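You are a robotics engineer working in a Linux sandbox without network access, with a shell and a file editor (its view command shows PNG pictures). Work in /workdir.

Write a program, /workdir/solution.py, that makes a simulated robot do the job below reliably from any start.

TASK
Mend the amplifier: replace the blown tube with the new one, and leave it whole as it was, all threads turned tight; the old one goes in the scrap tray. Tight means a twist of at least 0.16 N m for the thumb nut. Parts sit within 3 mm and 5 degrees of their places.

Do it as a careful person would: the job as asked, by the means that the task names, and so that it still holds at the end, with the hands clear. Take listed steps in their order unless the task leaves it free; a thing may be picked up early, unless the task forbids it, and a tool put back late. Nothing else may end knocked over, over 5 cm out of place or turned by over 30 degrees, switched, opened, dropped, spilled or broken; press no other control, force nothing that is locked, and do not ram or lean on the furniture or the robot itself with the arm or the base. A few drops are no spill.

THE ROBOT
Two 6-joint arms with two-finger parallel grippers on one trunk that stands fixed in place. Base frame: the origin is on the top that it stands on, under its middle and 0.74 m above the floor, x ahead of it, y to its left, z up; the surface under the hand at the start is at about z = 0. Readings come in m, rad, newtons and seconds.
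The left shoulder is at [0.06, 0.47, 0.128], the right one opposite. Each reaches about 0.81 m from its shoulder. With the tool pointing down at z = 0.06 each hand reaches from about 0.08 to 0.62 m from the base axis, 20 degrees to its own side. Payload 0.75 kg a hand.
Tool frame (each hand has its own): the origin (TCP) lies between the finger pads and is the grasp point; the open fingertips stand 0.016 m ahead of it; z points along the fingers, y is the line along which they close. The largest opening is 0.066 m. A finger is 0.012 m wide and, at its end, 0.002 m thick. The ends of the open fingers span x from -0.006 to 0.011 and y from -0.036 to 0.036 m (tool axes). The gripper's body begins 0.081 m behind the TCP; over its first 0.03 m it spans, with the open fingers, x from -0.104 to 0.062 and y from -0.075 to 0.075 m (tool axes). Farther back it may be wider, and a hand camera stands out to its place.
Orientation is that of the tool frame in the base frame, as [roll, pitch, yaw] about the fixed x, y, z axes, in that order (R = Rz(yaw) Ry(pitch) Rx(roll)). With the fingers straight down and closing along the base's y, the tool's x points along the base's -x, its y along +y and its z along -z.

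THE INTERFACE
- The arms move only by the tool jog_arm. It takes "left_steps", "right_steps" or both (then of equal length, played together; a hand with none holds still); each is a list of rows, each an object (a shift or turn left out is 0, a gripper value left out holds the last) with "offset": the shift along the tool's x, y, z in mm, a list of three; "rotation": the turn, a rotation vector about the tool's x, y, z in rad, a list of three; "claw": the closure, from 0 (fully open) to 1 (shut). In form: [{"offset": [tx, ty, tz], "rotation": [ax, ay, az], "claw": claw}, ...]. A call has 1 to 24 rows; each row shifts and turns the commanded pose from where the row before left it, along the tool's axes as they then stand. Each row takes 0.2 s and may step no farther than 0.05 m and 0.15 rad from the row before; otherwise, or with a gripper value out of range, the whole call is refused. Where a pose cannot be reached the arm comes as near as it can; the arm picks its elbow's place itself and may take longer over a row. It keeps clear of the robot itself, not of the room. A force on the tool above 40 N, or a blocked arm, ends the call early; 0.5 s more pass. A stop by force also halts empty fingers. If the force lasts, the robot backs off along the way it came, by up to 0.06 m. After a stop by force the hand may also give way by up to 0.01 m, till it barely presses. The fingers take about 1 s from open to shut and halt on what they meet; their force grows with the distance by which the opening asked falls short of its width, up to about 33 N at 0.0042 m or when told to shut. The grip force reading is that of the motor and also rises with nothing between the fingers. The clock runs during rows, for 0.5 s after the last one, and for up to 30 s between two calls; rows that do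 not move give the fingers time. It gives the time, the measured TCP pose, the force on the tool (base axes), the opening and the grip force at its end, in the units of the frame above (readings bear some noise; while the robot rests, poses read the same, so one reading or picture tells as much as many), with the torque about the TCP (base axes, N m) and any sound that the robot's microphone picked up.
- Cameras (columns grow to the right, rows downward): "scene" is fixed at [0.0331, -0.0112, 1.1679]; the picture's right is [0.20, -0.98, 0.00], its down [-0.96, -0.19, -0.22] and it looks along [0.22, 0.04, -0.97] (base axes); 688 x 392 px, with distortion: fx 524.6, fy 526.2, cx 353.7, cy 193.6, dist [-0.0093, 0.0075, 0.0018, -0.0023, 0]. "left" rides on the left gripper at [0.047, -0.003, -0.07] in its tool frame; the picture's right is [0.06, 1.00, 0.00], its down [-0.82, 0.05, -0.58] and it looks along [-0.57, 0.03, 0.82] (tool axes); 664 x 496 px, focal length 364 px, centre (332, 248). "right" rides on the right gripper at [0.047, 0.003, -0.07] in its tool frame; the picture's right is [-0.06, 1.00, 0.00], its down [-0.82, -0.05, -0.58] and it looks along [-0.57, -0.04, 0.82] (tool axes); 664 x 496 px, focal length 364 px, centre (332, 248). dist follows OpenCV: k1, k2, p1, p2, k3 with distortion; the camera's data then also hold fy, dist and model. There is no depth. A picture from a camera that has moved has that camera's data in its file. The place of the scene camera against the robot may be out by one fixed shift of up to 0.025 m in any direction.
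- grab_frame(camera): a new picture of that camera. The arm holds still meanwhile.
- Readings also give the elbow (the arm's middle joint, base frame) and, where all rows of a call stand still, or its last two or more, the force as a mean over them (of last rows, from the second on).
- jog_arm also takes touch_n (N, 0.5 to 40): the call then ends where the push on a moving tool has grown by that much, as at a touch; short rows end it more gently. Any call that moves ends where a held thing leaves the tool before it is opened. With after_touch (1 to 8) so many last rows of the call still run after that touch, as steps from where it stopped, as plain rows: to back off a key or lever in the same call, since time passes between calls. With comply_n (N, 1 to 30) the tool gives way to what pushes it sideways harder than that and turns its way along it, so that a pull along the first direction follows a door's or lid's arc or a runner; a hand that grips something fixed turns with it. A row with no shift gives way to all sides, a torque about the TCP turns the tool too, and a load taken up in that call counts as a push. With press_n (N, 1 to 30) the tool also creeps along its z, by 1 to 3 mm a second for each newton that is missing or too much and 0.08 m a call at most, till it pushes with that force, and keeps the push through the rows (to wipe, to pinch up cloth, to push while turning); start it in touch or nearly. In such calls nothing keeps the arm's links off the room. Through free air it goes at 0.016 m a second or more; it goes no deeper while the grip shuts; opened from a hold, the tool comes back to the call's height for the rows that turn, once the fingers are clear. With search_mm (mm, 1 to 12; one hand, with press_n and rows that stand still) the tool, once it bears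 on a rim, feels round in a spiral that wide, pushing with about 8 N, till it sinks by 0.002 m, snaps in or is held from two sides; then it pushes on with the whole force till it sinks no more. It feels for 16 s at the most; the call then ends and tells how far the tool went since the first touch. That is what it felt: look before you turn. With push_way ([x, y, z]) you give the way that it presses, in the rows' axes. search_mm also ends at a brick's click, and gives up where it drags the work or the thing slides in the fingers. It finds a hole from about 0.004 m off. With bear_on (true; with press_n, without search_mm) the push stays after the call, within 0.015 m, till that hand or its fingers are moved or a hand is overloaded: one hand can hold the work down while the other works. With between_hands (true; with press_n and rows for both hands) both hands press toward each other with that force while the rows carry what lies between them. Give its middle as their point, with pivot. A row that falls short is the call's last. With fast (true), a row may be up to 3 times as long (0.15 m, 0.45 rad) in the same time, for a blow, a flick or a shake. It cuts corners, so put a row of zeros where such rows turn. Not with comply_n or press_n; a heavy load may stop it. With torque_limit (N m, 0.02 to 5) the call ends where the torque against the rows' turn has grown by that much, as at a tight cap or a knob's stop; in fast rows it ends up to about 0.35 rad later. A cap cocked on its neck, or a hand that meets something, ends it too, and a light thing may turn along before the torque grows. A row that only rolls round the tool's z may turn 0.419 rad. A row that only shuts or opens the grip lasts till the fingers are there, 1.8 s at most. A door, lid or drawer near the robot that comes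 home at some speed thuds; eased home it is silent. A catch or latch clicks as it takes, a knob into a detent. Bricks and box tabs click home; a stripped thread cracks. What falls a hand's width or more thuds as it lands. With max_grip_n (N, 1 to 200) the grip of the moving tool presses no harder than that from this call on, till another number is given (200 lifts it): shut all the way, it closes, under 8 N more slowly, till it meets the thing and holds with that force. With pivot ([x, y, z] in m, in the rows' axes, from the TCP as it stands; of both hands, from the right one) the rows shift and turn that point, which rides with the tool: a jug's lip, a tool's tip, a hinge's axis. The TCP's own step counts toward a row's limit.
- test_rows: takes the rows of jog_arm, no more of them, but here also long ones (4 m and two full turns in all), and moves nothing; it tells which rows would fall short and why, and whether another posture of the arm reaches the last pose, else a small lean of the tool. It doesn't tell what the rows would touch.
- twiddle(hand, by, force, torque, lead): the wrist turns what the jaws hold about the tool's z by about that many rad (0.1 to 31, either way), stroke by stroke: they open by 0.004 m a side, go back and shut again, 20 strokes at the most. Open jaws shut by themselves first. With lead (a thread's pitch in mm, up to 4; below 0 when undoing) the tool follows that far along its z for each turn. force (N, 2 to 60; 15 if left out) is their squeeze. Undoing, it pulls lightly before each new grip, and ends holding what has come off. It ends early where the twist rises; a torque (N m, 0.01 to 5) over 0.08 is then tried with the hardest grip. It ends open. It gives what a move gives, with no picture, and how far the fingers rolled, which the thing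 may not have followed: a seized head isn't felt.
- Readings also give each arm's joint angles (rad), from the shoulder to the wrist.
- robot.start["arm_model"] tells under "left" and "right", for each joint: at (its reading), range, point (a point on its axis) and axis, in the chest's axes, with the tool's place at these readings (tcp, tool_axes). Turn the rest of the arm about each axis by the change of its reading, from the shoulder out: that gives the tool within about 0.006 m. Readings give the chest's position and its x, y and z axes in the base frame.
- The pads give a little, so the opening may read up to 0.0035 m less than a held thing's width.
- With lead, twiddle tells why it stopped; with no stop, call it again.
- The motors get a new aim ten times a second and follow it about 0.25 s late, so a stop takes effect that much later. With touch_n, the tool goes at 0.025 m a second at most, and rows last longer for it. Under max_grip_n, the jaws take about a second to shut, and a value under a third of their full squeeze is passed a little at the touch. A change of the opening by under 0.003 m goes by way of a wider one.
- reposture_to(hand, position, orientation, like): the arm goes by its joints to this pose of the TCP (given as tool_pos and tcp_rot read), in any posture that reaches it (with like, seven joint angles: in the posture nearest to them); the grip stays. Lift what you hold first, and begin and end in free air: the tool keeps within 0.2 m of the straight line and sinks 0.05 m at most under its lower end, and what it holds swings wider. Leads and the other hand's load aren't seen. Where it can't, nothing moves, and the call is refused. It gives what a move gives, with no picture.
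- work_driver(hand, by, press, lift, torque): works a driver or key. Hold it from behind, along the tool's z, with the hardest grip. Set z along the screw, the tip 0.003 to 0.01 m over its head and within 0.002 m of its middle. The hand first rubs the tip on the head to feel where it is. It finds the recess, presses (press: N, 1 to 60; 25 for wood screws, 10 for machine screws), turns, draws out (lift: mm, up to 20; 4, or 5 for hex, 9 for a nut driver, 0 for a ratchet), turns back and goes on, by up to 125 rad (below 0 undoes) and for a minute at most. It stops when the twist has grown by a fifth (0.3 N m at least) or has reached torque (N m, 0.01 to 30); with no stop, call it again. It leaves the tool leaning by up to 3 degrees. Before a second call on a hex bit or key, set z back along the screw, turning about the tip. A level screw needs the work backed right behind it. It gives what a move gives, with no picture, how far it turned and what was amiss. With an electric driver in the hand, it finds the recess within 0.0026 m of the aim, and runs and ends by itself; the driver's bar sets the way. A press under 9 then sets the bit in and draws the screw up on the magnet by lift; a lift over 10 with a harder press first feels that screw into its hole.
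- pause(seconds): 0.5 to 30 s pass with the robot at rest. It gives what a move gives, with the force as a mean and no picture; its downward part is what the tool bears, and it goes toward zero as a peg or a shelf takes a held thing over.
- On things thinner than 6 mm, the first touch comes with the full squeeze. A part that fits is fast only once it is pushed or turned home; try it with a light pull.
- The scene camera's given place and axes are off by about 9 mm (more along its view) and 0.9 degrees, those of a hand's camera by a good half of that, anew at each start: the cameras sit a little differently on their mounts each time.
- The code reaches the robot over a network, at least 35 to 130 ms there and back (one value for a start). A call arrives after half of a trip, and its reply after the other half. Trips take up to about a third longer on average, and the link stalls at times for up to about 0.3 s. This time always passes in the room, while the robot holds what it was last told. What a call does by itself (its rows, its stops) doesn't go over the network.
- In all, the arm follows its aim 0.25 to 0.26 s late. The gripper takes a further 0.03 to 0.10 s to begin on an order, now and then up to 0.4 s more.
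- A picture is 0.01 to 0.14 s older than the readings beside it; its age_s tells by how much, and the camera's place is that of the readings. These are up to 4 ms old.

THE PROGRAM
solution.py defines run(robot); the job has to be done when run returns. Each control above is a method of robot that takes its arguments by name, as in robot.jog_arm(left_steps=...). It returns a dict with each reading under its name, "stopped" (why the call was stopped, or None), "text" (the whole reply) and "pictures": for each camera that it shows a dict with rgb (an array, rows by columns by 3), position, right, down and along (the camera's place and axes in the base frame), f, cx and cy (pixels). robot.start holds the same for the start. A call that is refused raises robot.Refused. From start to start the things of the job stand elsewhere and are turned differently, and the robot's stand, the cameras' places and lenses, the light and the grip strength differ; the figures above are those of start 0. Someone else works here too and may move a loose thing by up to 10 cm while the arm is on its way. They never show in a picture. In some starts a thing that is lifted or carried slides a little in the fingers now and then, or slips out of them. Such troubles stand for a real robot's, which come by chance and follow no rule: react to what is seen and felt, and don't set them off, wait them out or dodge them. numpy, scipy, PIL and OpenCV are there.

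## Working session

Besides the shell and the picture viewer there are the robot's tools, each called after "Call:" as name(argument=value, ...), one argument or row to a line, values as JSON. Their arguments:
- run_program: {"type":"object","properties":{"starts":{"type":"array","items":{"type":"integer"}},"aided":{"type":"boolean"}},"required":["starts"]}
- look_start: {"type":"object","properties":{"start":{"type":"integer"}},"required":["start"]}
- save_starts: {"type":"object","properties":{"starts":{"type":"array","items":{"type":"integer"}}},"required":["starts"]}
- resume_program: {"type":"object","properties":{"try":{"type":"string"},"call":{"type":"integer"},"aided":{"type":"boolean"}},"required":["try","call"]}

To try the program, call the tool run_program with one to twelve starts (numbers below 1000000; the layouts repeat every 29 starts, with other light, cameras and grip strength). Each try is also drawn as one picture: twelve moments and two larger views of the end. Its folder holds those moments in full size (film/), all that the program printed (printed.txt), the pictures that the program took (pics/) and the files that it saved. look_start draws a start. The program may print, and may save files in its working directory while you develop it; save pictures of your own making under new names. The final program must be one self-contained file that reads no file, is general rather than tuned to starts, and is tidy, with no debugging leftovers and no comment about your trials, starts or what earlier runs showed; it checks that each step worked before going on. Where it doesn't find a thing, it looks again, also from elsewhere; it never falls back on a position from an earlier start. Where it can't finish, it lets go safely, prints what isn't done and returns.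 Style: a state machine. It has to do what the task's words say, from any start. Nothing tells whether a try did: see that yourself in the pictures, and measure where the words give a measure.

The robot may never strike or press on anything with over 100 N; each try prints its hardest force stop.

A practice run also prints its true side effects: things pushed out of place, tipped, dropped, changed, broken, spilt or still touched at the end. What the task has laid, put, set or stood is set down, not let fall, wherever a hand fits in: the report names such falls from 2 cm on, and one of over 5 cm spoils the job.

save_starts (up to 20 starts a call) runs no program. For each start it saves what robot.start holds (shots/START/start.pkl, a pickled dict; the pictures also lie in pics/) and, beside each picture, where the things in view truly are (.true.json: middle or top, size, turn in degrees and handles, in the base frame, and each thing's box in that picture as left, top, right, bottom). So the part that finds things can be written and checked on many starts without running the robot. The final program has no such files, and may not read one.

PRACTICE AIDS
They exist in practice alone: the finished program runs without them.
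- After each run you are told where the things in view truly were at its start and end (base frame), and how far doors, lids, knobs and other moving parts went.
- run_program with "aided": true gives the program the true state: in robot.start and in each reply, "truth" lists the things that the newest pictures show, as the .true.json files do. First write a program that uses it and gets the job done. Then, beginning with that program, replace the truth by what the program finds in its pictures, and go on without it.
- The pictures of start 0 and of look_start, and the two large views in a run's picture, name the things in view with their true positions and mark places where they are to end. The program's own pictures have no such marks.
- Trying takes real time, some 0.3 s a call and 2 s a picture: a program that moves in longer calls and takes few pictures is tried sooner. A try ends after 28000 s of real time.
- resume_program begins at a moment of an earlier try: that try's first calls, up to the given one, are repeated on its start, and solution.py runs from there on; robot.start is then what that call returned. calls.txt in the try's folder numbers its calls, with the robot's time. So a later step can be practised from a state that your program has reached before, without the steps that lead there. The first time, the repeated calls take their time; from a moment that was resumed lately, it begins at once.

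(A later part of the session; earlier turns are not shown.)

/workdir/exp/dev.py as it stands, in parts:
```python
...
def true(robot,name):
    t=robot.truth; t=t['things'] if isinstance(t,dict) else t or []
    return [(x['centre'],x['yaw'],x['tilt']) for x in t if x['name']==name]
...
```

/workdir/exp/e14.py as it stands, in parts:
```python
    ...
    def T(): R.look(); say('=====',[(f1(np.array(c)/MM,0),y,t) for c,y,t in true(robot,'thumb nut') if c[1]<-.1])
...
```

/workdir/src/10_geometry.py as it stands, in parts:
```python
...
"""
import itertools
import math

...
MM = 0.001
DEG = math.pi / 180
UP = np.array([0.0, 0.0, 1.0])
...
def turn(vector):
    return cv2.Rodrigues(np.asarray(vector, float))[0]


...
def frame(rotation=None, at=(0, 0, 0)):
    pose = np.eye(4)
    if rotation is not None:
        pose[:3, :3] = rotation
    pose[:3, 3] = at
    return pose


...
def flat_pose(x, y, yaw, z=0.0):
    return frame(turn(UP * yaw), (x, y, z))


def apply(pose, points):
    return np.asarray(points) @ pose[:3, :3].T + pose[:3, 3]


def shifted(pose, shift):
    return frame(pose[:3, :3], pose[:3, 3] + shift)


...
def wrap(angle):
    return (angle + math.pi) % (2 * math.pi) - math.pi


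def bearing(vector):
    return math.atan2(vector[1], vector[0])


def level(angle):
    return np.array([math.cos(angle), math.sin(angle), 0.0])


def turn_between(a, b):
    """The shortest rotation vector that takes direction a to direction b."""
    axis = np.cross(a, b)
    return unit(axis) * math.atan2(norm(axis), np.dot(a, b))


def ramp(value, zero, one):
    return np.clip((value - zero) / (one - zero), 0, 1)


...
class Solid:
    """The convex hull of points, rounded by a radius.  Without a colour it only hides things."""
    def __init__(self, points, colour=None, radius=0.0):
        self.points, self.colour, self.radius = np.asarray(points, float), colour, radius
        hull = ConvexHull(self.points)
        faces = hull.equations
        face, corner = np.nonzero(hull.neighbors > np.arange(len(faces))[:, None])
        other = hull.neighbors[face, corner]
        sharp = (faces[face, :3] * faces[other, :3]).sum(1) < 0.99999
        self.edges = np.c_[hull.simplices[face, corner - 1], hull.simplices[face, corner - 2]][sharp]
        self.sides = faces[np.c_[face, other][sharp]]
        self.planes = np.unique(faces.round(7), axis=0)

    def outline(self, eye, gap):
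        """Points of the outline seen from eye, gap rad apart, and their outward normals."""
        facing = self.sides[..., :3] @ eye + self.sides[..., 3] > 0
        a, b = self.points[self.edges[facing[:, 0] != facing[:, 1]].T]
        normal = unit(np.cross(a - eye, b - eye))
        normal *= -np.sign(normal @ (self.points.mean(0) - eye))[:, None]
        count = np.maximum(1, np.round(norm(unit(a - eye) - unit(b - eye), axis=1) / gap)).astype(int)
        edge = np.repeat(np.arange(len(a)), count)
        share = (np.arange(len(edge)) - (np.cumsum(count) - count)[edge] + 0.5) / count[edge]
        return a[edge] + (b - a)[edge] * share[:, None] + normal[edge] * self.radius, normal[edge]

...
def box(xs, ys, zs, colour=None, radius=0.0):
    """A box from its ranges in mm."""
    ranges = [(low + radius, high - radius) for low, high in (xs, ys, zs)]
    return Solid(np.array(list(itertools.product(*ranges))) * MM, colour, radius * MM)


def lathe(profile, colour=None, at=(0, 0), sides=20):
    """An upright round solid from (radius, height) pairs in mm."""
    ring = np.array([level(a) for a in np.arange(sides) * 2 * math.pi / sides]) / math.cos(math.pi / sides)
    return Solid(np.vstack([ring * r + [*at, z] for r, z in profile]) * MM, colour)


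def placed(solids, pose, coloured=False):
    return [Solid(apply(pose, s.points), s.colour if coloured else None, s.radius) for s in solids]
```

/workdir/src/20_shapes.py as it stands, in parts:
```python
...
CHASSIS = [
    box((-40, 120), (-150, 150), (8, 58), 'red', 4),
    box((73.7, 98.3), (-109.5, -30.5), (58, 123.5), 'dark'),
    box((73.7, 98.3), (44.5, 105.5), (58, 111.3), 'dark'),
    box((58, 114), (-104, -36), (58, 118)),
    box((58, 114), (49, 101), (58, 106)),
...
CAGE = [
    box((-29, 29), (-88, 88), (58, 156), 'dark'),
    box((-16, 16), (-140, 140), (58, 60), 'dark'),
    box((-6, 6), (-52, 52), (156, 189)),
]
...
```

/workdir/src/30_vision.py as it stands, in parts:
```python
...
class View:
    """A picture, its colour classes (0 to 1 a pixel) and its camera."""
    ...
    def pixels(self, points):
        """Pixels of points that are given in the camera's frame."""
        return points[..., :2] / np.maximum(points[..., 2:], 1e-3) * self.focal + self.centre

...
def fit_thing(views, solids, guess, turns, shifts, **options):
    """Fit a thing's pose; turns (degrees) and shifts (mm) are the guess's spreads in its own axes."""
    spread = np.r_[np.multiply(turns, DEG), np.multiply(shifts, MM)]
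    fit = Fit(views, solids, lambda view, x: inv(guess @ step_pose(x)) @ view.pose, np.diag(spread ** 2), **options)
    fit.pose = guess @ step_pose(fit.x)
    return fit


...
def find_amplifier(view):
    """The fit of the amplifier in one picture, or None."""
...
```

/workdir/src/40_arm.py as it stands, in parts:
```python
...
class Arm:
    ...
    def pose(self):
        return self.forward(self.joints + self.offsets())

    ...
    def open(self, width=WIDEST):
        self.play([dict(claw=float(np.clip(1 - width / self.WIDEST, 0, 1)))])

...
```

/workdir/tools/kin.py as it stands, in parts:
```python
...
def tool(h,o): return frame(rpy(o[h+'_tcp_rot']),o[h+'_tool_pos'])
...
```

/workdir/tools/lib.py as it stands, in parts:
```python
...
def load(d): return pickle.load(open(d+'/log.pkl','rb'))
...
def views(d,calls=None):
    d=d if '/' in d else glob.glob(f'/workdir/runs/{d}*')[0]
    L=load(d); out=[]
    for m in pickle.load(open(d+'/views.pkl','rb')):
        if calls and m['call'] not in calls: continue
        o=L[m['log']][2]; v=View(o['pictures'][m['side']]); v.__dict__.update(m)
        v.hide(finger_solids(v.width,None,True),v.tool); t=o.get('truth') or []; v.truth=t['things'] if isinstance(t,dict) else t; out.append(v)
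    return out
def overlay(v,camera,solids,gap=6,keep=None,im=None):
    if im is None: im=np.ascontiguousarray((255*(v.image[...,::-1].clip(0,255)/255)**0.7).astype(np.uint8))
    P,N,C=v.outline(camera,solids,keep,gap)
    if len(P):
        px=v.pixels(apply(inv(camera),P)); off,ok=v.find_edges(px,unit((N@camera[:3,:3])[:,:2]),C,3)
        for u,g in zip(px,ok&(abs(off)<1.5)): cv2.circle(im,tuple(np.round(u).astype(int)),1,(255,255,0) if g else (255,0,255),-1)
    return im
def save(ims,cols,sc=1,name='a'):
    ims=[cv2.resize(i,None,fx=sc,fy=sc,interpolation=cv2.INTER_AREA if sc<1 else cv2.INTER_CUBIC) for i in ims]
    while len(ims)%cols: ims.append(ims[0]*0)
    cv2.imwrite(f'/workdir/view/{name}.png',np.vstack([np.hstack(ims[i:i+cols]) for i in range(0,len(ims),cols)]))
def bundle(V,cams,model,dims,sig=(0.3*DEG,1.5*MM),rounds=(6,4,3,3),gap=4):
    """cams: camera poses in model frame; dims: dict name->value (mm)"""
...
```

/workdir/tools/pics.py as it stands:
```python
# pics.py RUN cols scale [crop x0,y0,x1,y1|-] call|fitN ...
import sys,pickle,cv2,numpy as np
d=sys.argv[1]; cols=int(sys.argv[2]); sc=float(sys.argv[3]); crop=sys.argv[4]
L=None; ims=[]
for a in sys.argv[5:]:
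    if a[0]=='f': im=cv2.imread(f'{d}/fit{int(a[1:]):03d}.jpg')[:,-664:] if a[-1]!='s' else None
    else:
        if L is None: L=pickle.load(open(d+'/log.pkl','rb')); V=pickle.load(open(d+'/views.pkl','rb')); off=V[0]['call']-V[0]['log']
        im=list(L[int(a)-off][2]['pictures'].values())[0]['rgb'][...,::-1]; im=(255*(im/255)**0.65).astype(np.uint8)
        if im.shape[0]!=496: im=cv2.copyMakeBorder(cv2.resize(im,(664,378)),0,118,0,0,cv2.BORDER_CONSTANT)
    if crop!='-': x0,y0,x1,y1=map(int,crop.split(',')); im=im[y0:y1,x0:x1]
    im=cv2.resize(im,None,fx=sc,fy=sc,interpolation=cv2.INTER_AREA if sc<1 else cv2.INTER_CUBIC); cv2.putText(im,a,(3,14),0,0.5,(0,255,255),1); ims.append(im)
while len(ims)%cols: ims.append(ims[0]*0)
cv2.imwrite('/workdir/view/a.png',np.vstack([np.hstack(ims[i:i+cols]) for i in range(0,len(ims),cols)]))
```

View /workdir/view/a.png

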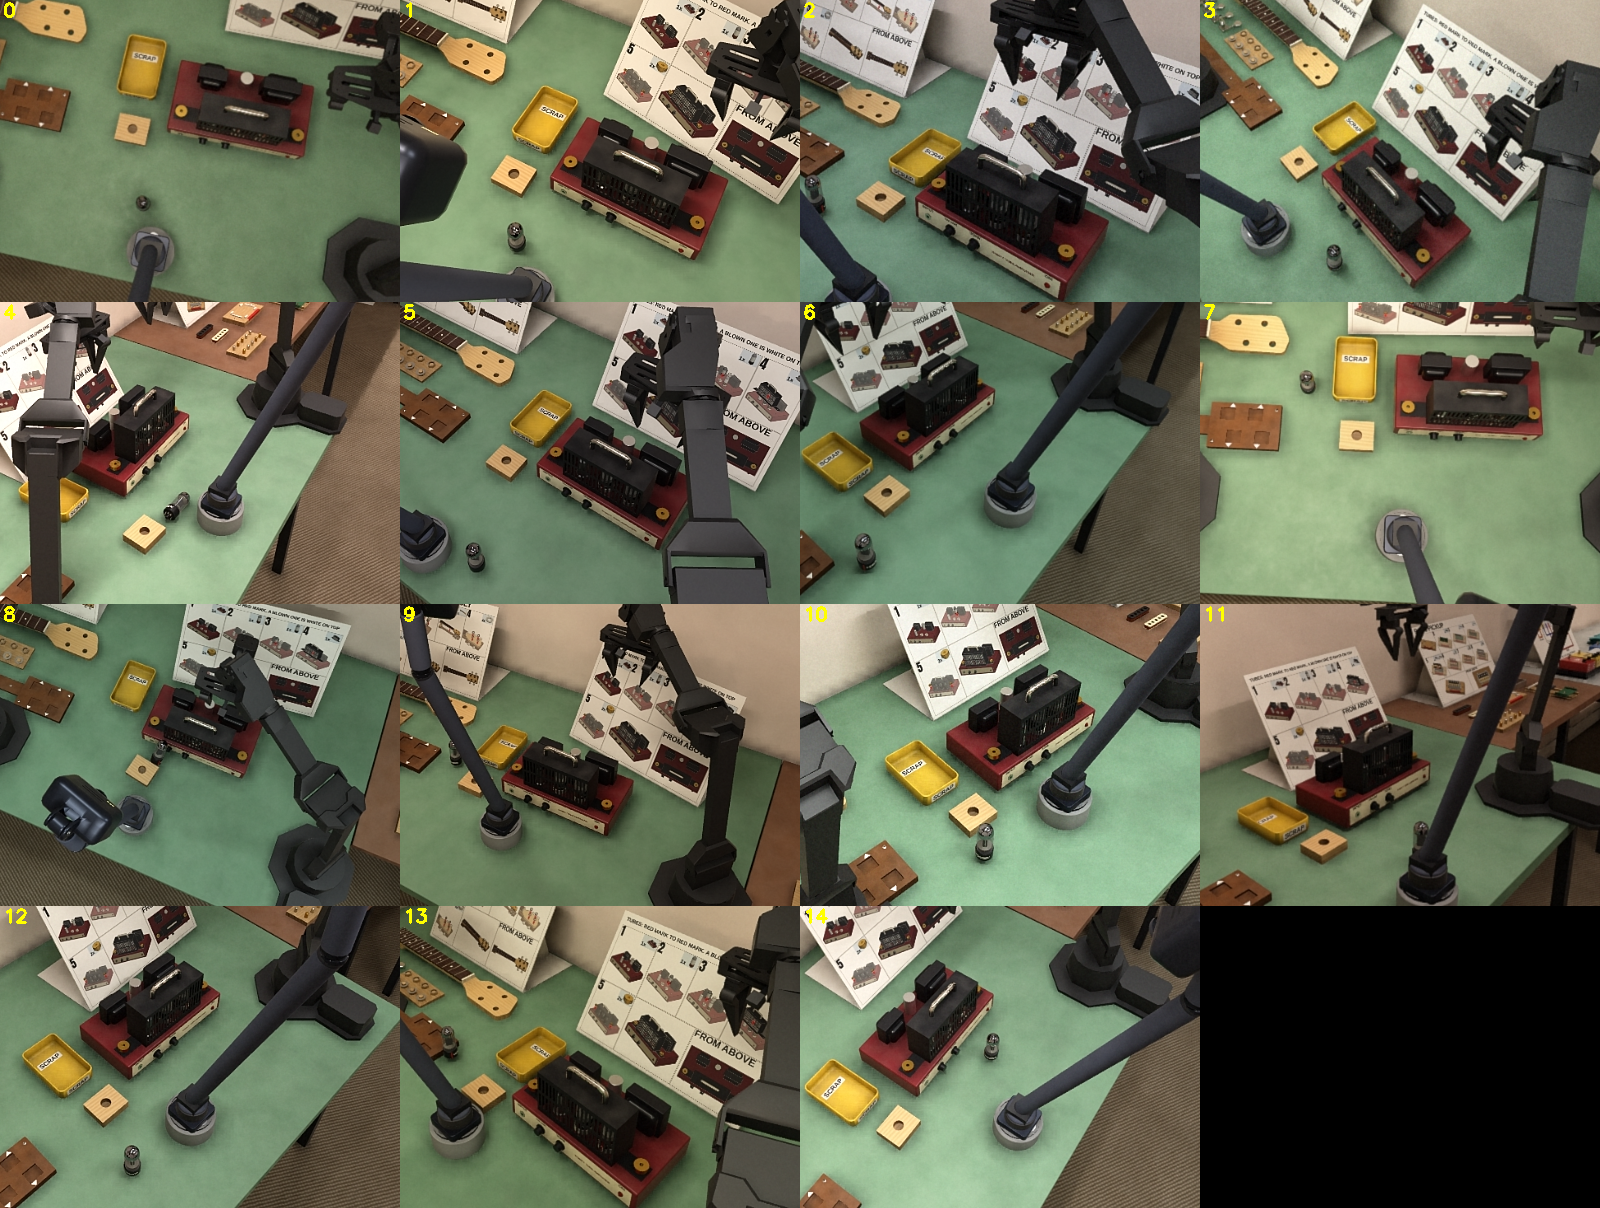

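View /workdir/view/b.png

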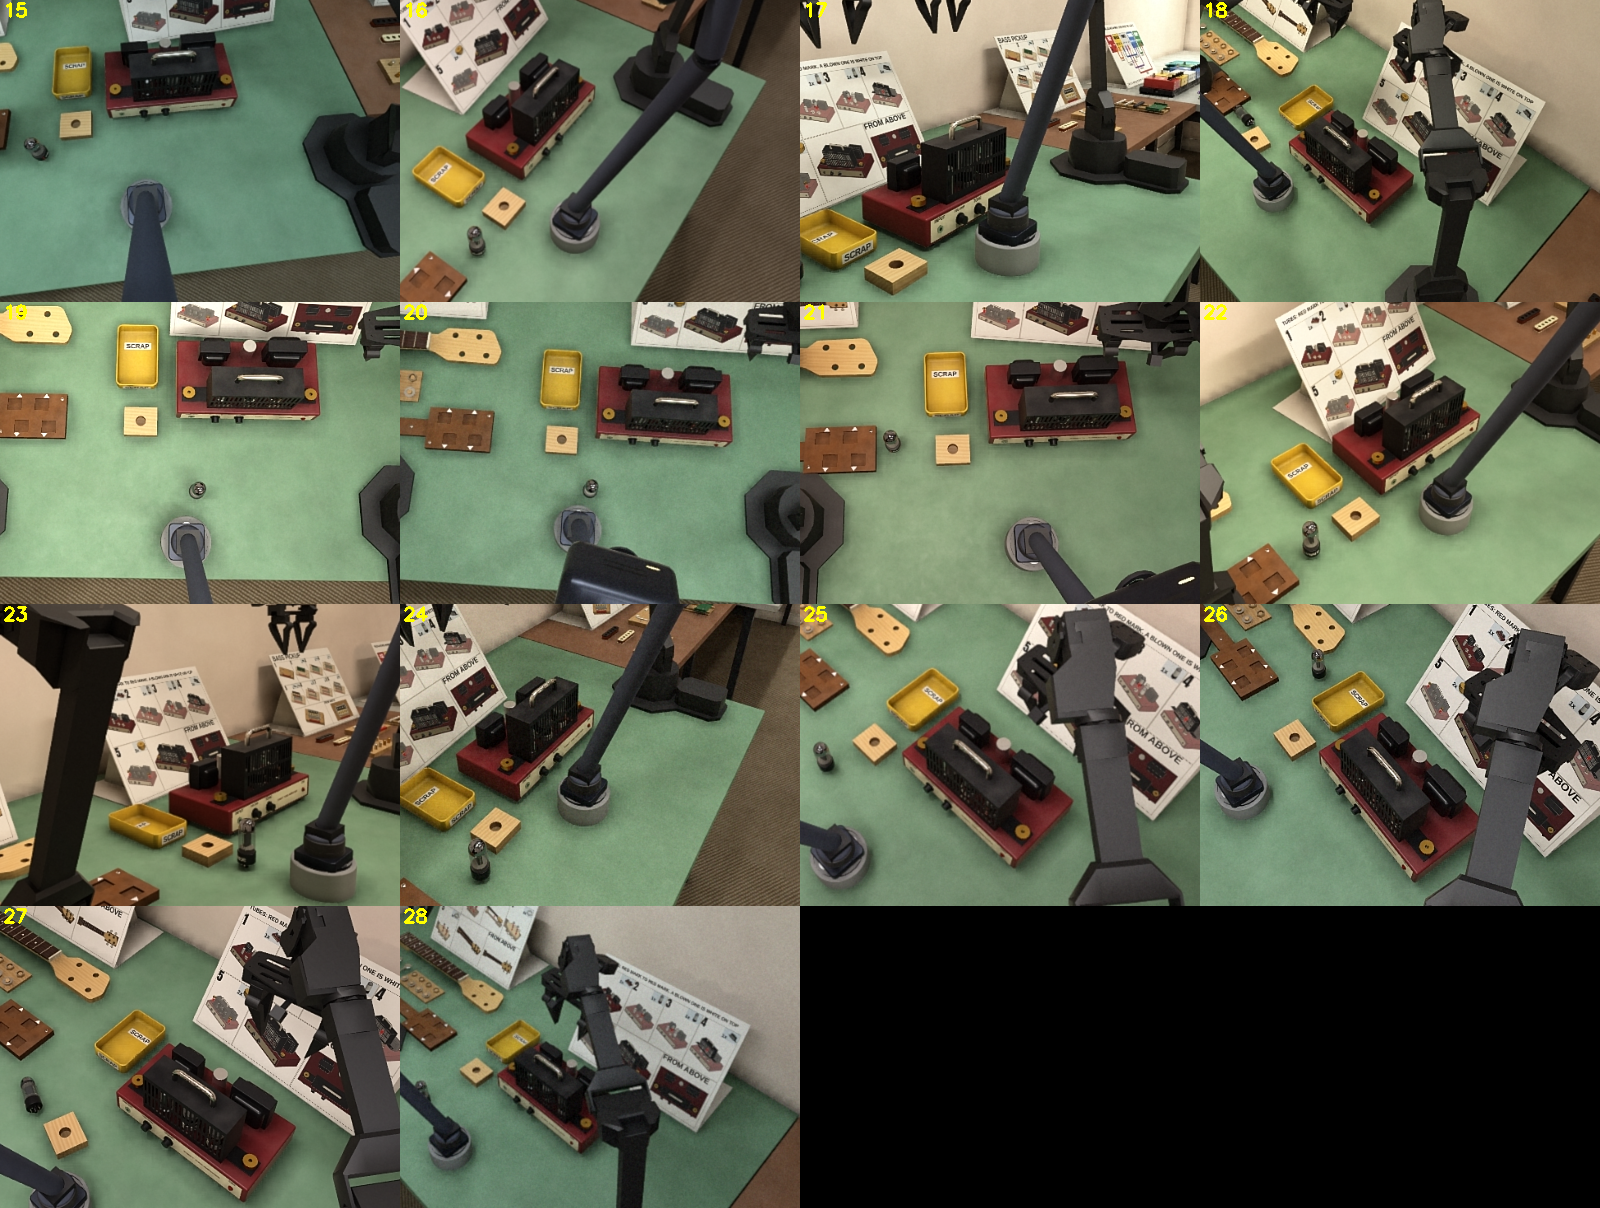

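```bash
cd /workdir && cat > tools/t15.py <<'E'
exec(open('/workdir/tools/lib.py').read())
V=[]
for s in range(29):
    d=pickle.load(open(f'shots/{s}/start.pkl','rb')); T={t['name']:t for t in json.load(open(f'shots/{s}/pics/000_scene.true.json'))['things']}
    v=View(d['pictures']['scene']); v.amp=flat_pose(*T['tube cage']['centre'][:2],0); v.T=T; v.s=s
    f=find_amplifier(v); print(s,'%.2f'%f.score,f.count,((f.pose[:2,3]-v.amp[:2,3])/MM).round(),round(bearing(f.pose[:3,0])/DEG,1),end=' | ')
    v.pose=v.amp@inv(f.pose)@v.pose; V.append(v)
pickle.dump([v.pose for v in V],open('view/scene_poses.pkl','wb'))
print()
W=[v for v in V if v.s in (2,3,4,6,10,11,12,14,16,17,22,23,24,26,19,7)]
def mast(r,z,x0,x1,pr):
    ring=np.array([level(a) for a in np.arange(16)*math.pi/8])*pr
    return CHASSIS+CAGE+[lathe([(r,0),(r,z)],'grey'),box((-33,33),(-33,33),(z,80)),Solid(np.vstack([ring+[x0,0,100],ring+[x1,0,300]])*MM,'dark'),Solid(np.vstack([ring*1.3+[x1,0,290],ring*1.3+[2*x1-x0,0,500]])*MM),Solid(np.vstack([ring*1.5+[x0,0,105],ring*1.5+[0,0,50]])*MM)]
M,C=bundle(W,[v.pose for v in W],lambda **k:mast(**k)[len(CHASSIS+CAGE):],dict(r=45,z=35,x0=-10,x1=-70,pr=18),sig=(0.1*DEG,1*MM),rounds=(14,14,9,6,4,3))
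save([overlay(v,c,M)[40:392,250:650] for v,c in zip(W,C)][4:12],4,0.9)
E
python3 tools/t15.py
```

```text
0 0.83 100 [-22. -18.] -0.5 | 1 0.94 110 [ -0. -26.] 0.2 | 2 0.75 76 [-6.  3.] -0.5 | 3 0.85 91 [-4. -2.] 0.7 | 4 0.80 55 [ 2. 13.] 0.3 | 5 0.91 107 [-7.  2.] 0.3 | 6 0.86 69 [11. -6.] 0.3 | 7 0.83 94 [-4. 17.] -0.8 | 8 0.86 76 [  4. -10.] -0.2 | 9 0.76 75 [-35.  -2.] 0.7 | 10 0.85 67 [  0. -10.] -1.4 | 11 0.67 41 [-44.  14.] 2.1 | 12 0.92 82 [-3. 14.] -0.3 | 13 0.86 87 [-13.   6.] -1.0 | 14 0.87 77 [ 2. 15.] -0.2 | 15 0.83 74 [14.  0.] 0.6 | 16 0.97 76 [-3.  2.] -0.2 | 17 0.73 54 [-4.  5.] -0.2 | 18 0.86 72 [-6.  3.] 0.5 | 19 0.93 101 [12. 17.] -0.3 | 20 0.94 100 [13.  5.] 0.7 | 21 0.94 105 [10. 10.] 0.8 | 22 0.86 72 [16. 14.] 1.2 | 23 0.85 62 [-14.  22.] 1.0 | 24 0.95 72 [10. -1.] 0.2 | 25 0.86 101 [ 1. -6.] 0.4 | 26 0.86 104 [ -1. -19.] -0.1 | 27 0.79 92 [ -9. -10.] -0.5 | 28 0.79 68 [-27. -14.] -0.6 | 
r=50.00(0.31) z=35.62(2.99) x0=-1.76(0.51) x1=-69.17(0.51) pr=16.63(0.15) | n 800 med 0.31
```

View /workdir/view/a.png

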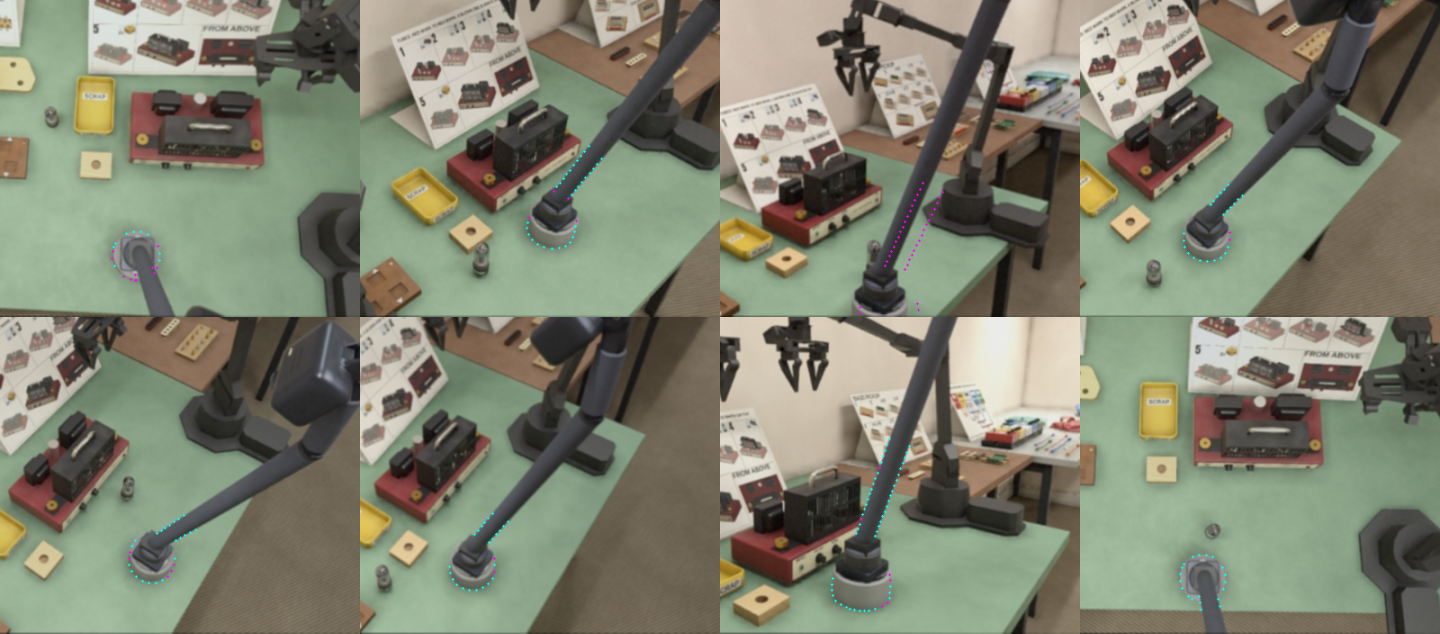

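```bash
cd /workdir && cat > tools/t16.py <<'E'
exec(open('/workdir/tools/lib.py').read())
for r in ('015_start4','017','018'):
    V=views(r)
    print(r,[(v.call,v.side[0],*(v.tool[:3,3]/MM).round().astype(int).tolist()) for v in V][:32])
E
python3 tools/t16.py; cat exp/e10.py exp/e11.py | cut -c1-200
```

```text
015_start4 []
017 [(204, 'r', 368, 100, 137), (210, 'r', 369, 99, 41), (213, 'r', 369, 96, 109), (215, 'r', 398, 99, 230), (217, 'r', 305, -128, 195), (219, 'r', 305, -128, 198), (222, 'r', 305, -127, 152), (226, 'r', 115, 24, 220), (228, 'r', 103, 40, 189), (230, 'r', 98, 39, 124), (232, 'r', 98, 38, 129), (236, 'r', 100, 41, 66), (238, 'r', 101, 42, 66), (247, 'r', 158, 43, 68), (249, 'r', 159, 44, 68), (253, 'r', 305, -127, 242), (255, 'r', 305, -126, 172), (259, 'r', 309, -128, 146), (263, 'r', 309, -126, 147), (265, 'r', 308, -128, 130), (268, 'r', 309, -127, 130), (270, 'r', 305, -130, 168), (272, 'r', 304, -127, 218), (275, 'r', 150, -195, 161), (280, 'r', 150, -198, 122), (285, 'r', 305, -127, 278)]
018 [(288, 'l', 249, 85, 164), (292, 'r', 304, -129, 198), (293, 'l', 249, 85, 164), (298, 'r', 304, -127, 182), (300, 'r', 309, -128, 186), (301, 'l', 249, 85, 164), (303, 'r', 296, -127, 185), (304, 'l', 249, 85, 164), (306, 'r', 303, -124, 185), (307, 'l', 249, 85, 164), (309, 'r', 302, -132, 184), (310, 'l', 249, 85, 164), (313, 'r', 305, -128, 199), (314, 'l', 249, 85, 164), (317, 'r', 307, -127, 192), (319, 'r', 306, -125, 187), (322, 'r', 304, -130, 198), (323, 'l', 249, 85, 164), (327, 'r', 305, -131, 191), (329, 'r', 307, -127, 177), (334, 'r', 303, -129, 199), (335, 'l', 249, 85, 164), (340, 'r', 306, -133, 182), (345, 'r', 300, -128, 201), (346, 'l', 249, 85, 164), (351, 'r', 302, -128, 188), (353, 'r', 308, -132, 186), (358, 'r', 305, -128, 196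), (359, 'l', 249, 85, 164), (364, 'r', 305, -125, 186), (366, 'r', 312, -123, 179), (371, 'r', 305, -128, 198)]
def run(robot):
    cal,R,L,marks=unsnap(robot); arm=R; marks=CHASSIS
    P=lambda x,y,z,hd,t=0:AMP(R)@hand_pose((x*MM,y*MM,z*MM),hd*DEG,t)
    def T(): R.look(); tr(robot,'blown tube')
    arm.grip(200)
    for dx,dy,hd in ((0,0,0),(0,0,8),(0,0,-16),(3,0,0)):
        say('=======',dx,dy,hd)
        arm.settle(P(dx-.5,dy+.5,147,hd),pace=0.01,tries=3); T()
        feel(arm,press_n=12,search_mm=5); T()
        if (dx,hd)==(0,0):
            for a in (0.2,-0.4,0.2+0.06): arm.play(arm.roll_rows(a,0.1)); T()
            arm.open(0.04); T()
            arm.settle(P(-.5,.5,130,0),pace=0.01,tries=3); arm.grip(200)
        arm.move(raised(arm.pose,0.155-arm.pose[2,3]),0.005,free=False)
def run(robot):
    cal=Calibration(); arm=Arm(robot,'right',cal); out=[]
    arm.move(hand_pose((0.25,-0.25,0.24),0)); q0=arm.aim.copy()
    def go(tag,*ds):
        arm.play([r for d in ds for r in arm.rows_to(q0+d*1e-3)]); out.append((tag,np.ones(6)*ds[-1],(arm.joints-q0)*1e3,arm.force))
    for d in (0,0,4,8,12,16,20,20,20,20,16,12,8,4,0,-4,-8,-12,-16,-20,-20,-20,-20,-16,-12,-8,-4,0,0,0): go('s',d)
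    rng=np.random.default_rng(0); F=Lag.FRICTION*1e3
    for name,pat in (('a',(2.4,-2.1,1.8,-1.5,1.2,-.9,.6,0)),('b',(2,2,-1.6,-1.6,1.3,1.3,-1,-1,.7,.7,0)),('c',(0,)*8)):
        for k in range(8):
            g=rng.uniform(-15,15,6); go(name,*[g+F*p for p in pat])
    pickle.dump(out,open('steps.pkl','wb'))
```

```bash
cd /workdir && python3 tools/pics.py runs/017_start0 3 0.75 - 215 226 228 230 232 238 255 259 270
```

```text
(no output)
```

View /workdir/view/a.png

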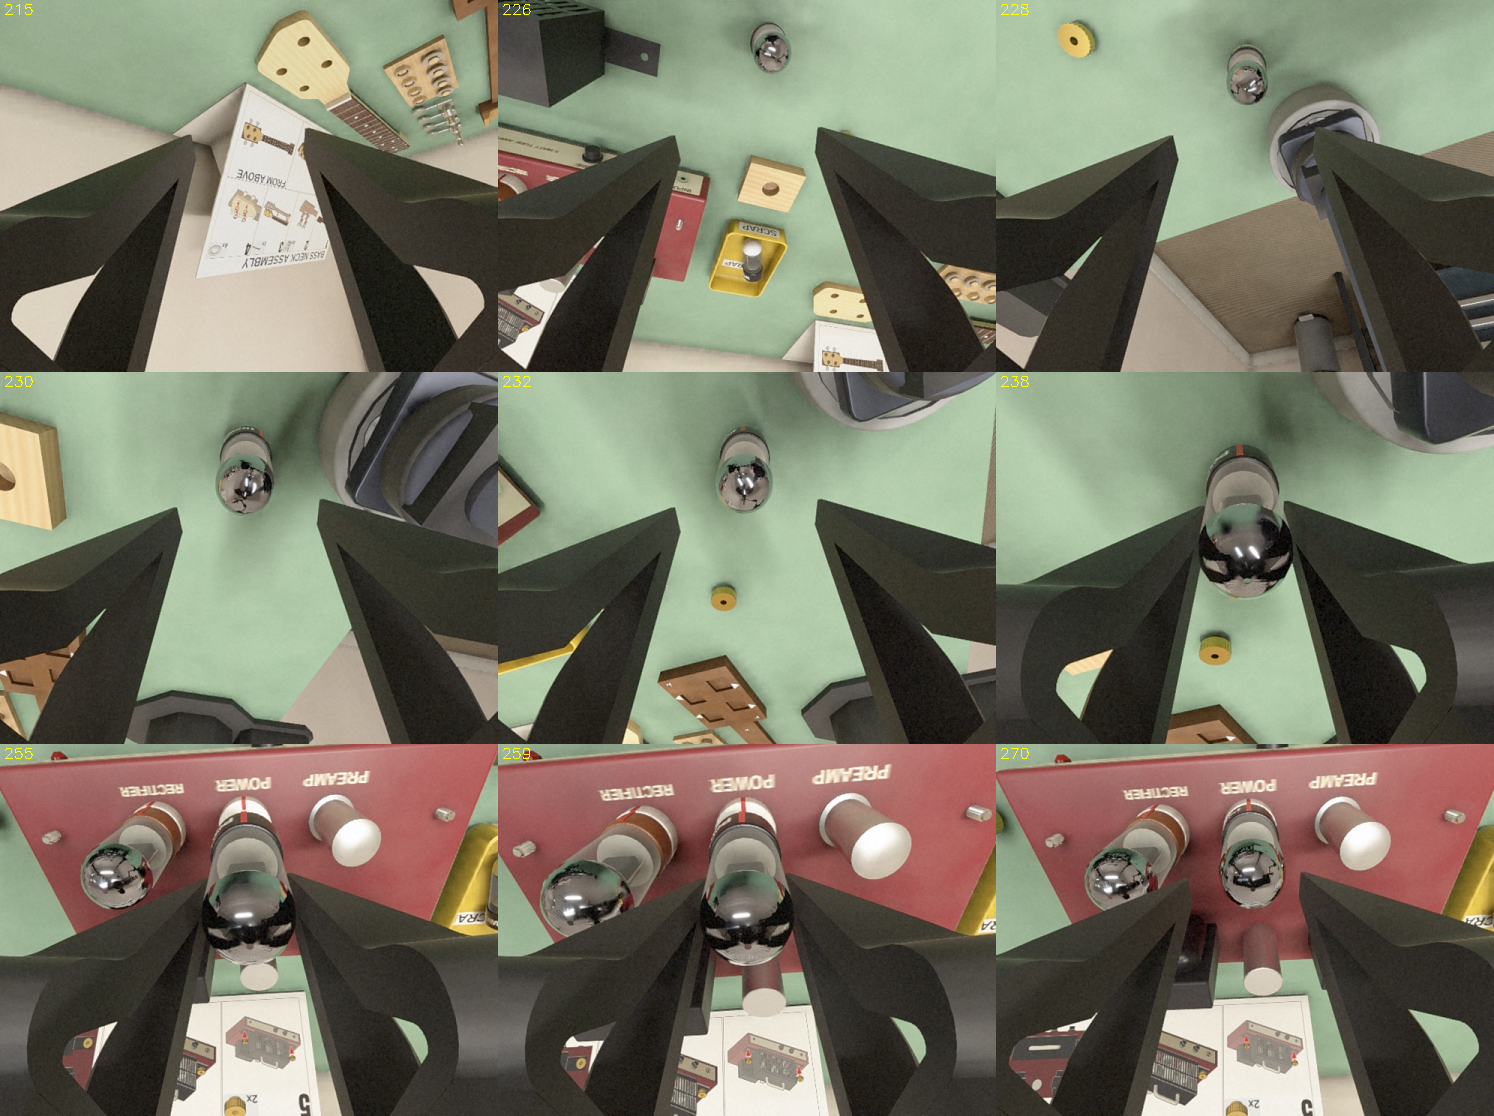

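```bash
cd /workdir && mkdir -p old && cp -r src old/src_v1 && python3 - <<'E'
import re
p='src/10_geometry.py'; s=open(p).read()
s=s.replace("import itertools\n","import copy\nimport itertools\n")
s=s.replace('''def shifted(pose, shift):''','''def spun(pose, angle):
    """The pose turned about its own z."""
    return pose @ flat_pose(0, 0, angle)


def shifted(pose, shift):''')
s=s.replace('''def ramp(value''','''def split(pose, axis=UP):
    """How the pose's z leans from this axis (a rotation vector), and its yaw with the lean undone."""
    lean = turn_between(axis, pose[:3, 2])
    return lean, bearing(turn(-lean) @ pose[:3, 0] * axis[2])


def circle(count):
    return wrap(np.arange(count) * 2 * math.pi / count)


def ramp(value''')
s=s.replace('''        self.planes = np.unique(faces.round(7), axis=0)
''','''        self.planes = np.unique(faces.round(7), axis=0)
        self.middle = self.points.mean(0)
        self.size = norm(self.points - self.middle, axis=1).max() + radius

    def moved(self, pose):
        result, back = copy.copy(self), inv(pose)
        result.points, result.middle = apply(pose, self.points), apply(pose, self.middle)
        result.sides, result.planes = self.sides @ back, self.planes @ back
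        return result
''')
s=s.replace("normal @ (self.points.mean(0) - eye)","normal @ (self.middle - eye)")
s=s[:s.index('def lathe(')]+'''def lathe(profile, colour=None, at=(0, 0), sides=20):
    """An upright round solid from (radius, height) pairs in mm."""
    ring = np.array([level(a) for a in circle(sides)]) / math.cos(math.pi / sides)
    return Solid(np.vstack([ring * r + [*at, z] for r, z in profile]) * MM, colour)


def rod(a, b, radius, colour=None, sides=8):
    """A round bar between two points, in mm."""
    a, way = np.asarray(a), np.subtract(b, a)
    bar = lathe([(radius, 0), (radius, norm(way))], colour, sides=sides)
    return bar.moved(frame(turn(turn_between(UP, way)), a * MM))


def placed(solids, pose):
    return [solid.moved(pose) for solid in solids]


def corners(solids):
    return np.vstack([solid.points for solid in solids])


def filling(solids, gap=0.016):
    """The solids' corners, and points about gap apart between them."""
    share = np.linspace(0, 1, 17)[:, None, None, None]
    inner = np.vstack([(s.points * share + s.points[:, None] * (1 - share)).reshape(-1, 3) for s in solids])
    cells = np.round(inner / gap) @ [1, 1e3, 1e6]
    return np.vstack([corners(solids), inner[np.unique(cells, return_index=True)[1]]])


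'''
open(p,'w').write(s)
E
cat > src/20_shapes.py <<'E'
# ---------------------------------------------------------------- shapes
# The amplifier's frame is on the table under the middle socket, x toward the transformers.
# A loose thing's frame is at its foot.  A tube's red stripe faces along its -x.

TABLE_RGB = np.array([116, 145, 112])
DECK = 58 * MM
STUD_Y = 126 * MM
THREAD_PITCH = 1 * MM
THREAD_TURNS = 6

CHASSIS = [
    box((-40, 120), (-150, 150), (8, 58), 'red', 4),
    box((73.7, 98.3), (-109.5, -30.5), (58, 123.5), 'dark'),
    box((73.7, 98.3), (44.5, 105.5), (58, 111.3), 'dark'),
    box((58, 114), (-104, -36), (58, 118)),
    box((58, 114), (49, 101), (58, 106)),
    lathe([(13.2, 109.7), (13.2, 110)], 'light', (90, 4)),
    lathe([(13.2, 58), (9, 100)], None, (90, 4)),
    box((-41, -40), (-143, 143), (0, 49)),
    box((-53, -40), (10, 85), (22, 44)),
]
STUD = [lathe([(2.75, 0), (2.75, 9.5)], 'light', sides=10)]
GLASS = [(14.1, 25), (14.1, 72), (13.3, 76.7), (11, 80.8), (7.5, 83.9), (3, 85.8)]
STRIPE_RADIUS, STRIPE_HEIGHTS = 15.5 * MM, np.array([16, 19, 22]) * MM
TUBE = [lathe([(4, 0), (9, 2), (9, 11)], sides=8), lathe([(15.4, 11), (15.4, 25)], 'black'), lathe(GLASS, 'grey')]
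UNDER_CAGE = [
    lathe([(16.1, 58), (16.1, 70)], 'light'),
    lathe([(16.1, 58), (16.1, 70)], 'light', (0, -56)),
    lathe([(15.5, 71), (14.3, 135), (6, 145)], None, (0, -56), 10),
    lathe([(11.9, 62), (11.9, 108)], 'light', (0, 56)),
    lathe([(14.3, 58), (14.3, 62)], 'light', (0, 56)),
]
CAGE = [
    box((-29, 29), (-88, 88), (0, 98), 'dark'),
    box((-16, 16), (-140, 140), (0, 2), 'dark'),
    box((-6, 6), (-52, 52), (98, 131)),
]
NUT = [lathe([(12.4, 5), (12.4, 15)], 'brass'), lathe([(7, 0), (7, 5)], 'brass', sides=10)]
TRAY = [Solid(corners([lathe([(14, 0), (14, 32)], None, at, 12) for at in itertools.product((-56, 56), (-31, 31))]),
              'yellow')]
TRAY_WALLS = [box(*sides, (0, 32), 'yellow') for sides in (
    ((-70, -65), (-45, 45)), ((65, 70), (-45, 45)), ((-70, 70), (-45, -40)), ((-70, 70), (40, 45)))]
TRAY_FLOOR = 4 * MM

TUBE_SEAT = flat_pose(0, 0, 0, 59 * MM)
CAGE_SEAT = flat_pose(0, 0, 0, DECK)
NUT_SEATS = dict(left=flat_pose(0, STUD_Y, -90 * DEG, 60 * MM), right=flat_pose(0, -STUD_Y, 90 * DEG, 60 * MM))

# The robot's trunk in the base frame, and a gripper's body in its tool frame.
TRUNK = [
    lathe([(50, 0), (50, 35)], 'grey'),
    box((-33, 33), (-33, 33), (35, 70)),
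    lathe([(30, 70), (25, 100)], sides=8),
    rod((-2, 0, 100), (-69, 0, 300), 16.3, 'dark', 16),
    rod((-67, 0, 295), (-190, 0, 660), 23),
]
GRIPPER = [
    box((-40, 32), (-75, 75), (-110, -81)),
    box((-104, 0), (-22, 22), (-150, -101)),
    box((32, 62), (-16, 16), (-95, -70)),
    box((-38, 38), (-38, 38), (-235, -110)),
]


def finger_solids(width, colour='black', whole=False):
    """The fingers in the tool frame: their tapered ends, or the whole of them."""
    layers = [((-0.3, 9.4), (-0.55, 1.1), 14.6), ((-14.9, 18.3), (3.1, 21.0), -30.0)]
    if whole:
        layers += [((-22, 23), (4.5, 27), -47.0), ((-28, -10), (6.3, 27), -70.0)]
    points = np.array([[x, y, z] for xs, ys, z in layers for x in xs for y in ys]) * MM + [0, width / 2, 0]
    return [Solid(points * [1, side, 1], colour) for side in (1, -1)]


E
cat > tools/t17.py <<'E'
exec(open('/workdir/tools/lib.py').read())
P=pickle.load(open('view/scene_poses.pkl','rb')); V=[];C=[];CT=[];VT=[]
for s in (1,2,3,5,6,7,10,12,13,14,16,17,19,20,21,22,23,24,25,26,27):
    d=pickle.load(open(f'shots/{s}/start.pkl','rb')); T={t['name']:t for t in json.load(open(f'shots/{s}/pics/000_scene.true.json'))['things']}
    v=View(d['pictures']['scene']); v.pose=P[s]
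    f=fit_thing([v],TRAY,flat_pose(*T['scrap tray inside']['top'][:2],0),(.1,.1,1),(6,6,1))
    if f.score>.5: VT.append(v); CT.append(inv(f.pose)@v.pose)
    if s in (1,3,5,6,10,12,22,23,24,25,26):
        f=fit_thing([v],TUBE,flat_pose(*T['new tube']['centre'][:2],0),(.1,.1,.01),(6,6,1)); print(s,'%.2f'%f.score,f.count,end=' | ')
        V.append(v); C.append(inv(f.pose)@v.pose)
for v in views('017',(226,228,230,232)):
    f=fit_thing([v],TUBE,flat_pose(.099,.04,0),(.1,.1,.01),(4,4,1)); print(v.call,'%.2f'%f.score,f.count,end=' | '); V.append(v); C.append(inv(f.pose)@v.pose)
print()
def dome(r,z0,top,n=5): return [(r*math.cos(a),z0+(top-z0)*math.sin(a)) for a in np.linspace(0,1.35,n)]
def tube(br,b0,b1,gr,g0,gt): return [TUBE[0],lathe([(br,b0),(br,b1)],'black'),lathe([(gr,b1)]+dome(gr,g0,gt),'grey')]
M,C=bundle(V,C,tube,dict(br=15.5,b0=11,b1=27,gr=14.1,g0=72,gt=86),sig=(0.05*DEG,.7*MM),gap=2)
def crop(v,c,M,mid,r):
    u=v.pixels(apply(inv(c),mid)); k=r*v.focal/norm(apply(inv(c),mid)); im=overlay(v,c,M,max(6,k/8))
    return cv2.warpAffine(im,np.array([[150/k,0,150-u[0]*150/k],[0,150/k,150-u[1]*150/k]]),(300,300),flags=cv2.INTER_CUBIC)
ims=[crop(v,c,M,(0,0,.043),.055) for v,c in zip(V,C)][-9:]
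def tray(x0,y0,x1,y1,r,h): return [Solid(np.vstack([lathe([(r,z),(r,z+.1)],None,(a*(x-r),b*(y-r)),12).points for a in (1,-1) for b in (1,-1) for x,y,z in ((x0,y0,0),(x1,y1,h))]),'yellow')]
M,CT=bundle(VT,CT,tray,dict(x0=68,y0=43,x1=70,y1=45,r=14,h=32),sig=(0.05*DEG,1*MM))
ims+=[crop(v,c,M,(0,0,.016),.09) for v,c in zip(VT,CT)][-6:]
save(ims,5)
E
python3 tools/t17.py
```

```text
1 0.65 20 | 3 0.58 14 | 5 0.62 20 | 6 0.65 22 | 10 0.66 25 | 12 0.72 23 | 22 0.74 25 | 23 0.62 29 | 24 0.57 21 | 25 0.82 28 | 26 0.86 31 | 226 0.61 19 | 228 0.54 19 | 230 0.49 33 | 232 0.56 33 | 
br=15.49(0.18) b0=10.06(1.05) b1=15.25(1.13) gr=13.91(0.11) g0=70.16(1.09) gt=88.41(0.86) | n 1271 med 0.86
x0=61.56(0.65) y0=41.59(0.53) x1=70.17(0.55) y1=44.37(0.30) r=12.61(1.21) h=31.19(0.69) | n 1118 med 0.42
```

View /workdir/view/a.png

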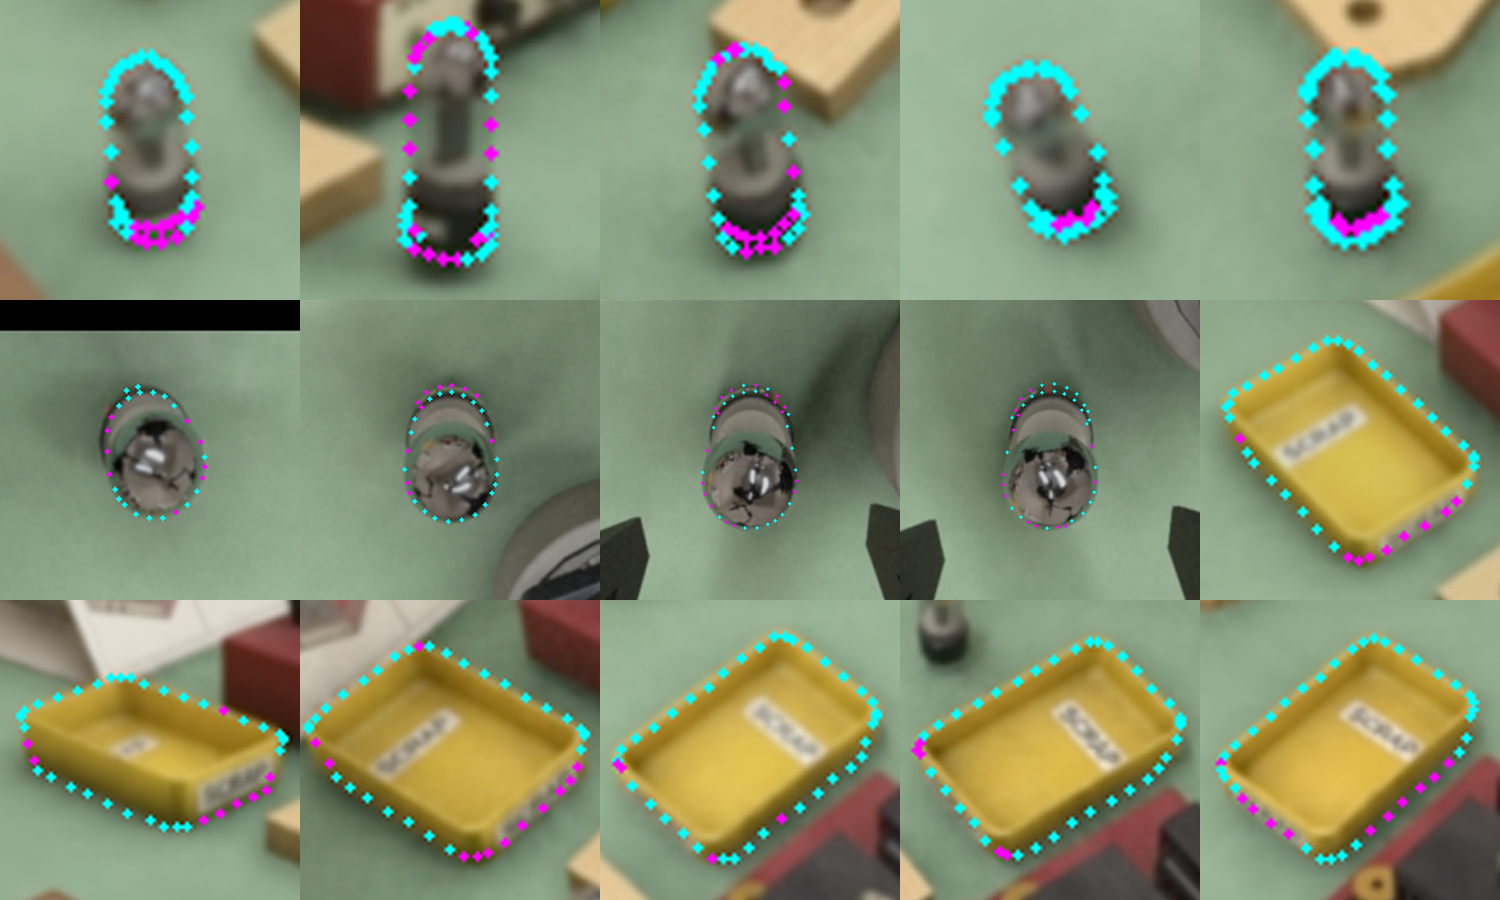

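```bash
cd /workdir && cat > tools/t18.py <<'E'
exec(open('/workdir/tools/lib.py').read())
ims=[]
for r,calls in (('017',(232,236,238,204,213,259)),('013',(176,188)),('019',None),('018',(395,391,389,388))):
    V=views(r,calls)
    if r=='019': print([(v.call,*(v.tool[:3,3]/MM).round().astype(int).tolist()) for v in V]); V=V[:2]+V[-1:]
    for v in V:
        im=(255*(v.image[10:330,172:492,::-1].clip(0,255)/255)**0.7).astype(np.uint8).copy(); cv2.putText(im,str(v.call),(3,14),0,.5,(0,255,255)); ims.append(im)
save(ims,5)
E
python3 tools/t18.py
```

```text
[(399, 306, -256, 96), (405, 304, -257, 86), (409, 306, -257, 95), (415, 309, -254, 90), (417, 312, -254, 84), (422, 305, -254, 95), (428, 306, -253, 87), (433, 302, -258, 95), (437, 303, -256, 91), (439, 306, -250, 84), (444, 305, -257, 95), (446, 304, -259, 94), (452, 304, -259, 86), (455, 302, -257, 86), (457, 304, -258, 86), (460, 303, -258, 86), (462, 303, -258, 86), (475, 304, -258, 82), (478, 301, -258, 80), (480, 297, -258, 80), (486, 305, -258, 80), (491, 305, -259, 80), (496, 305, -260, 79), (501, 305, -261, 79)]
```

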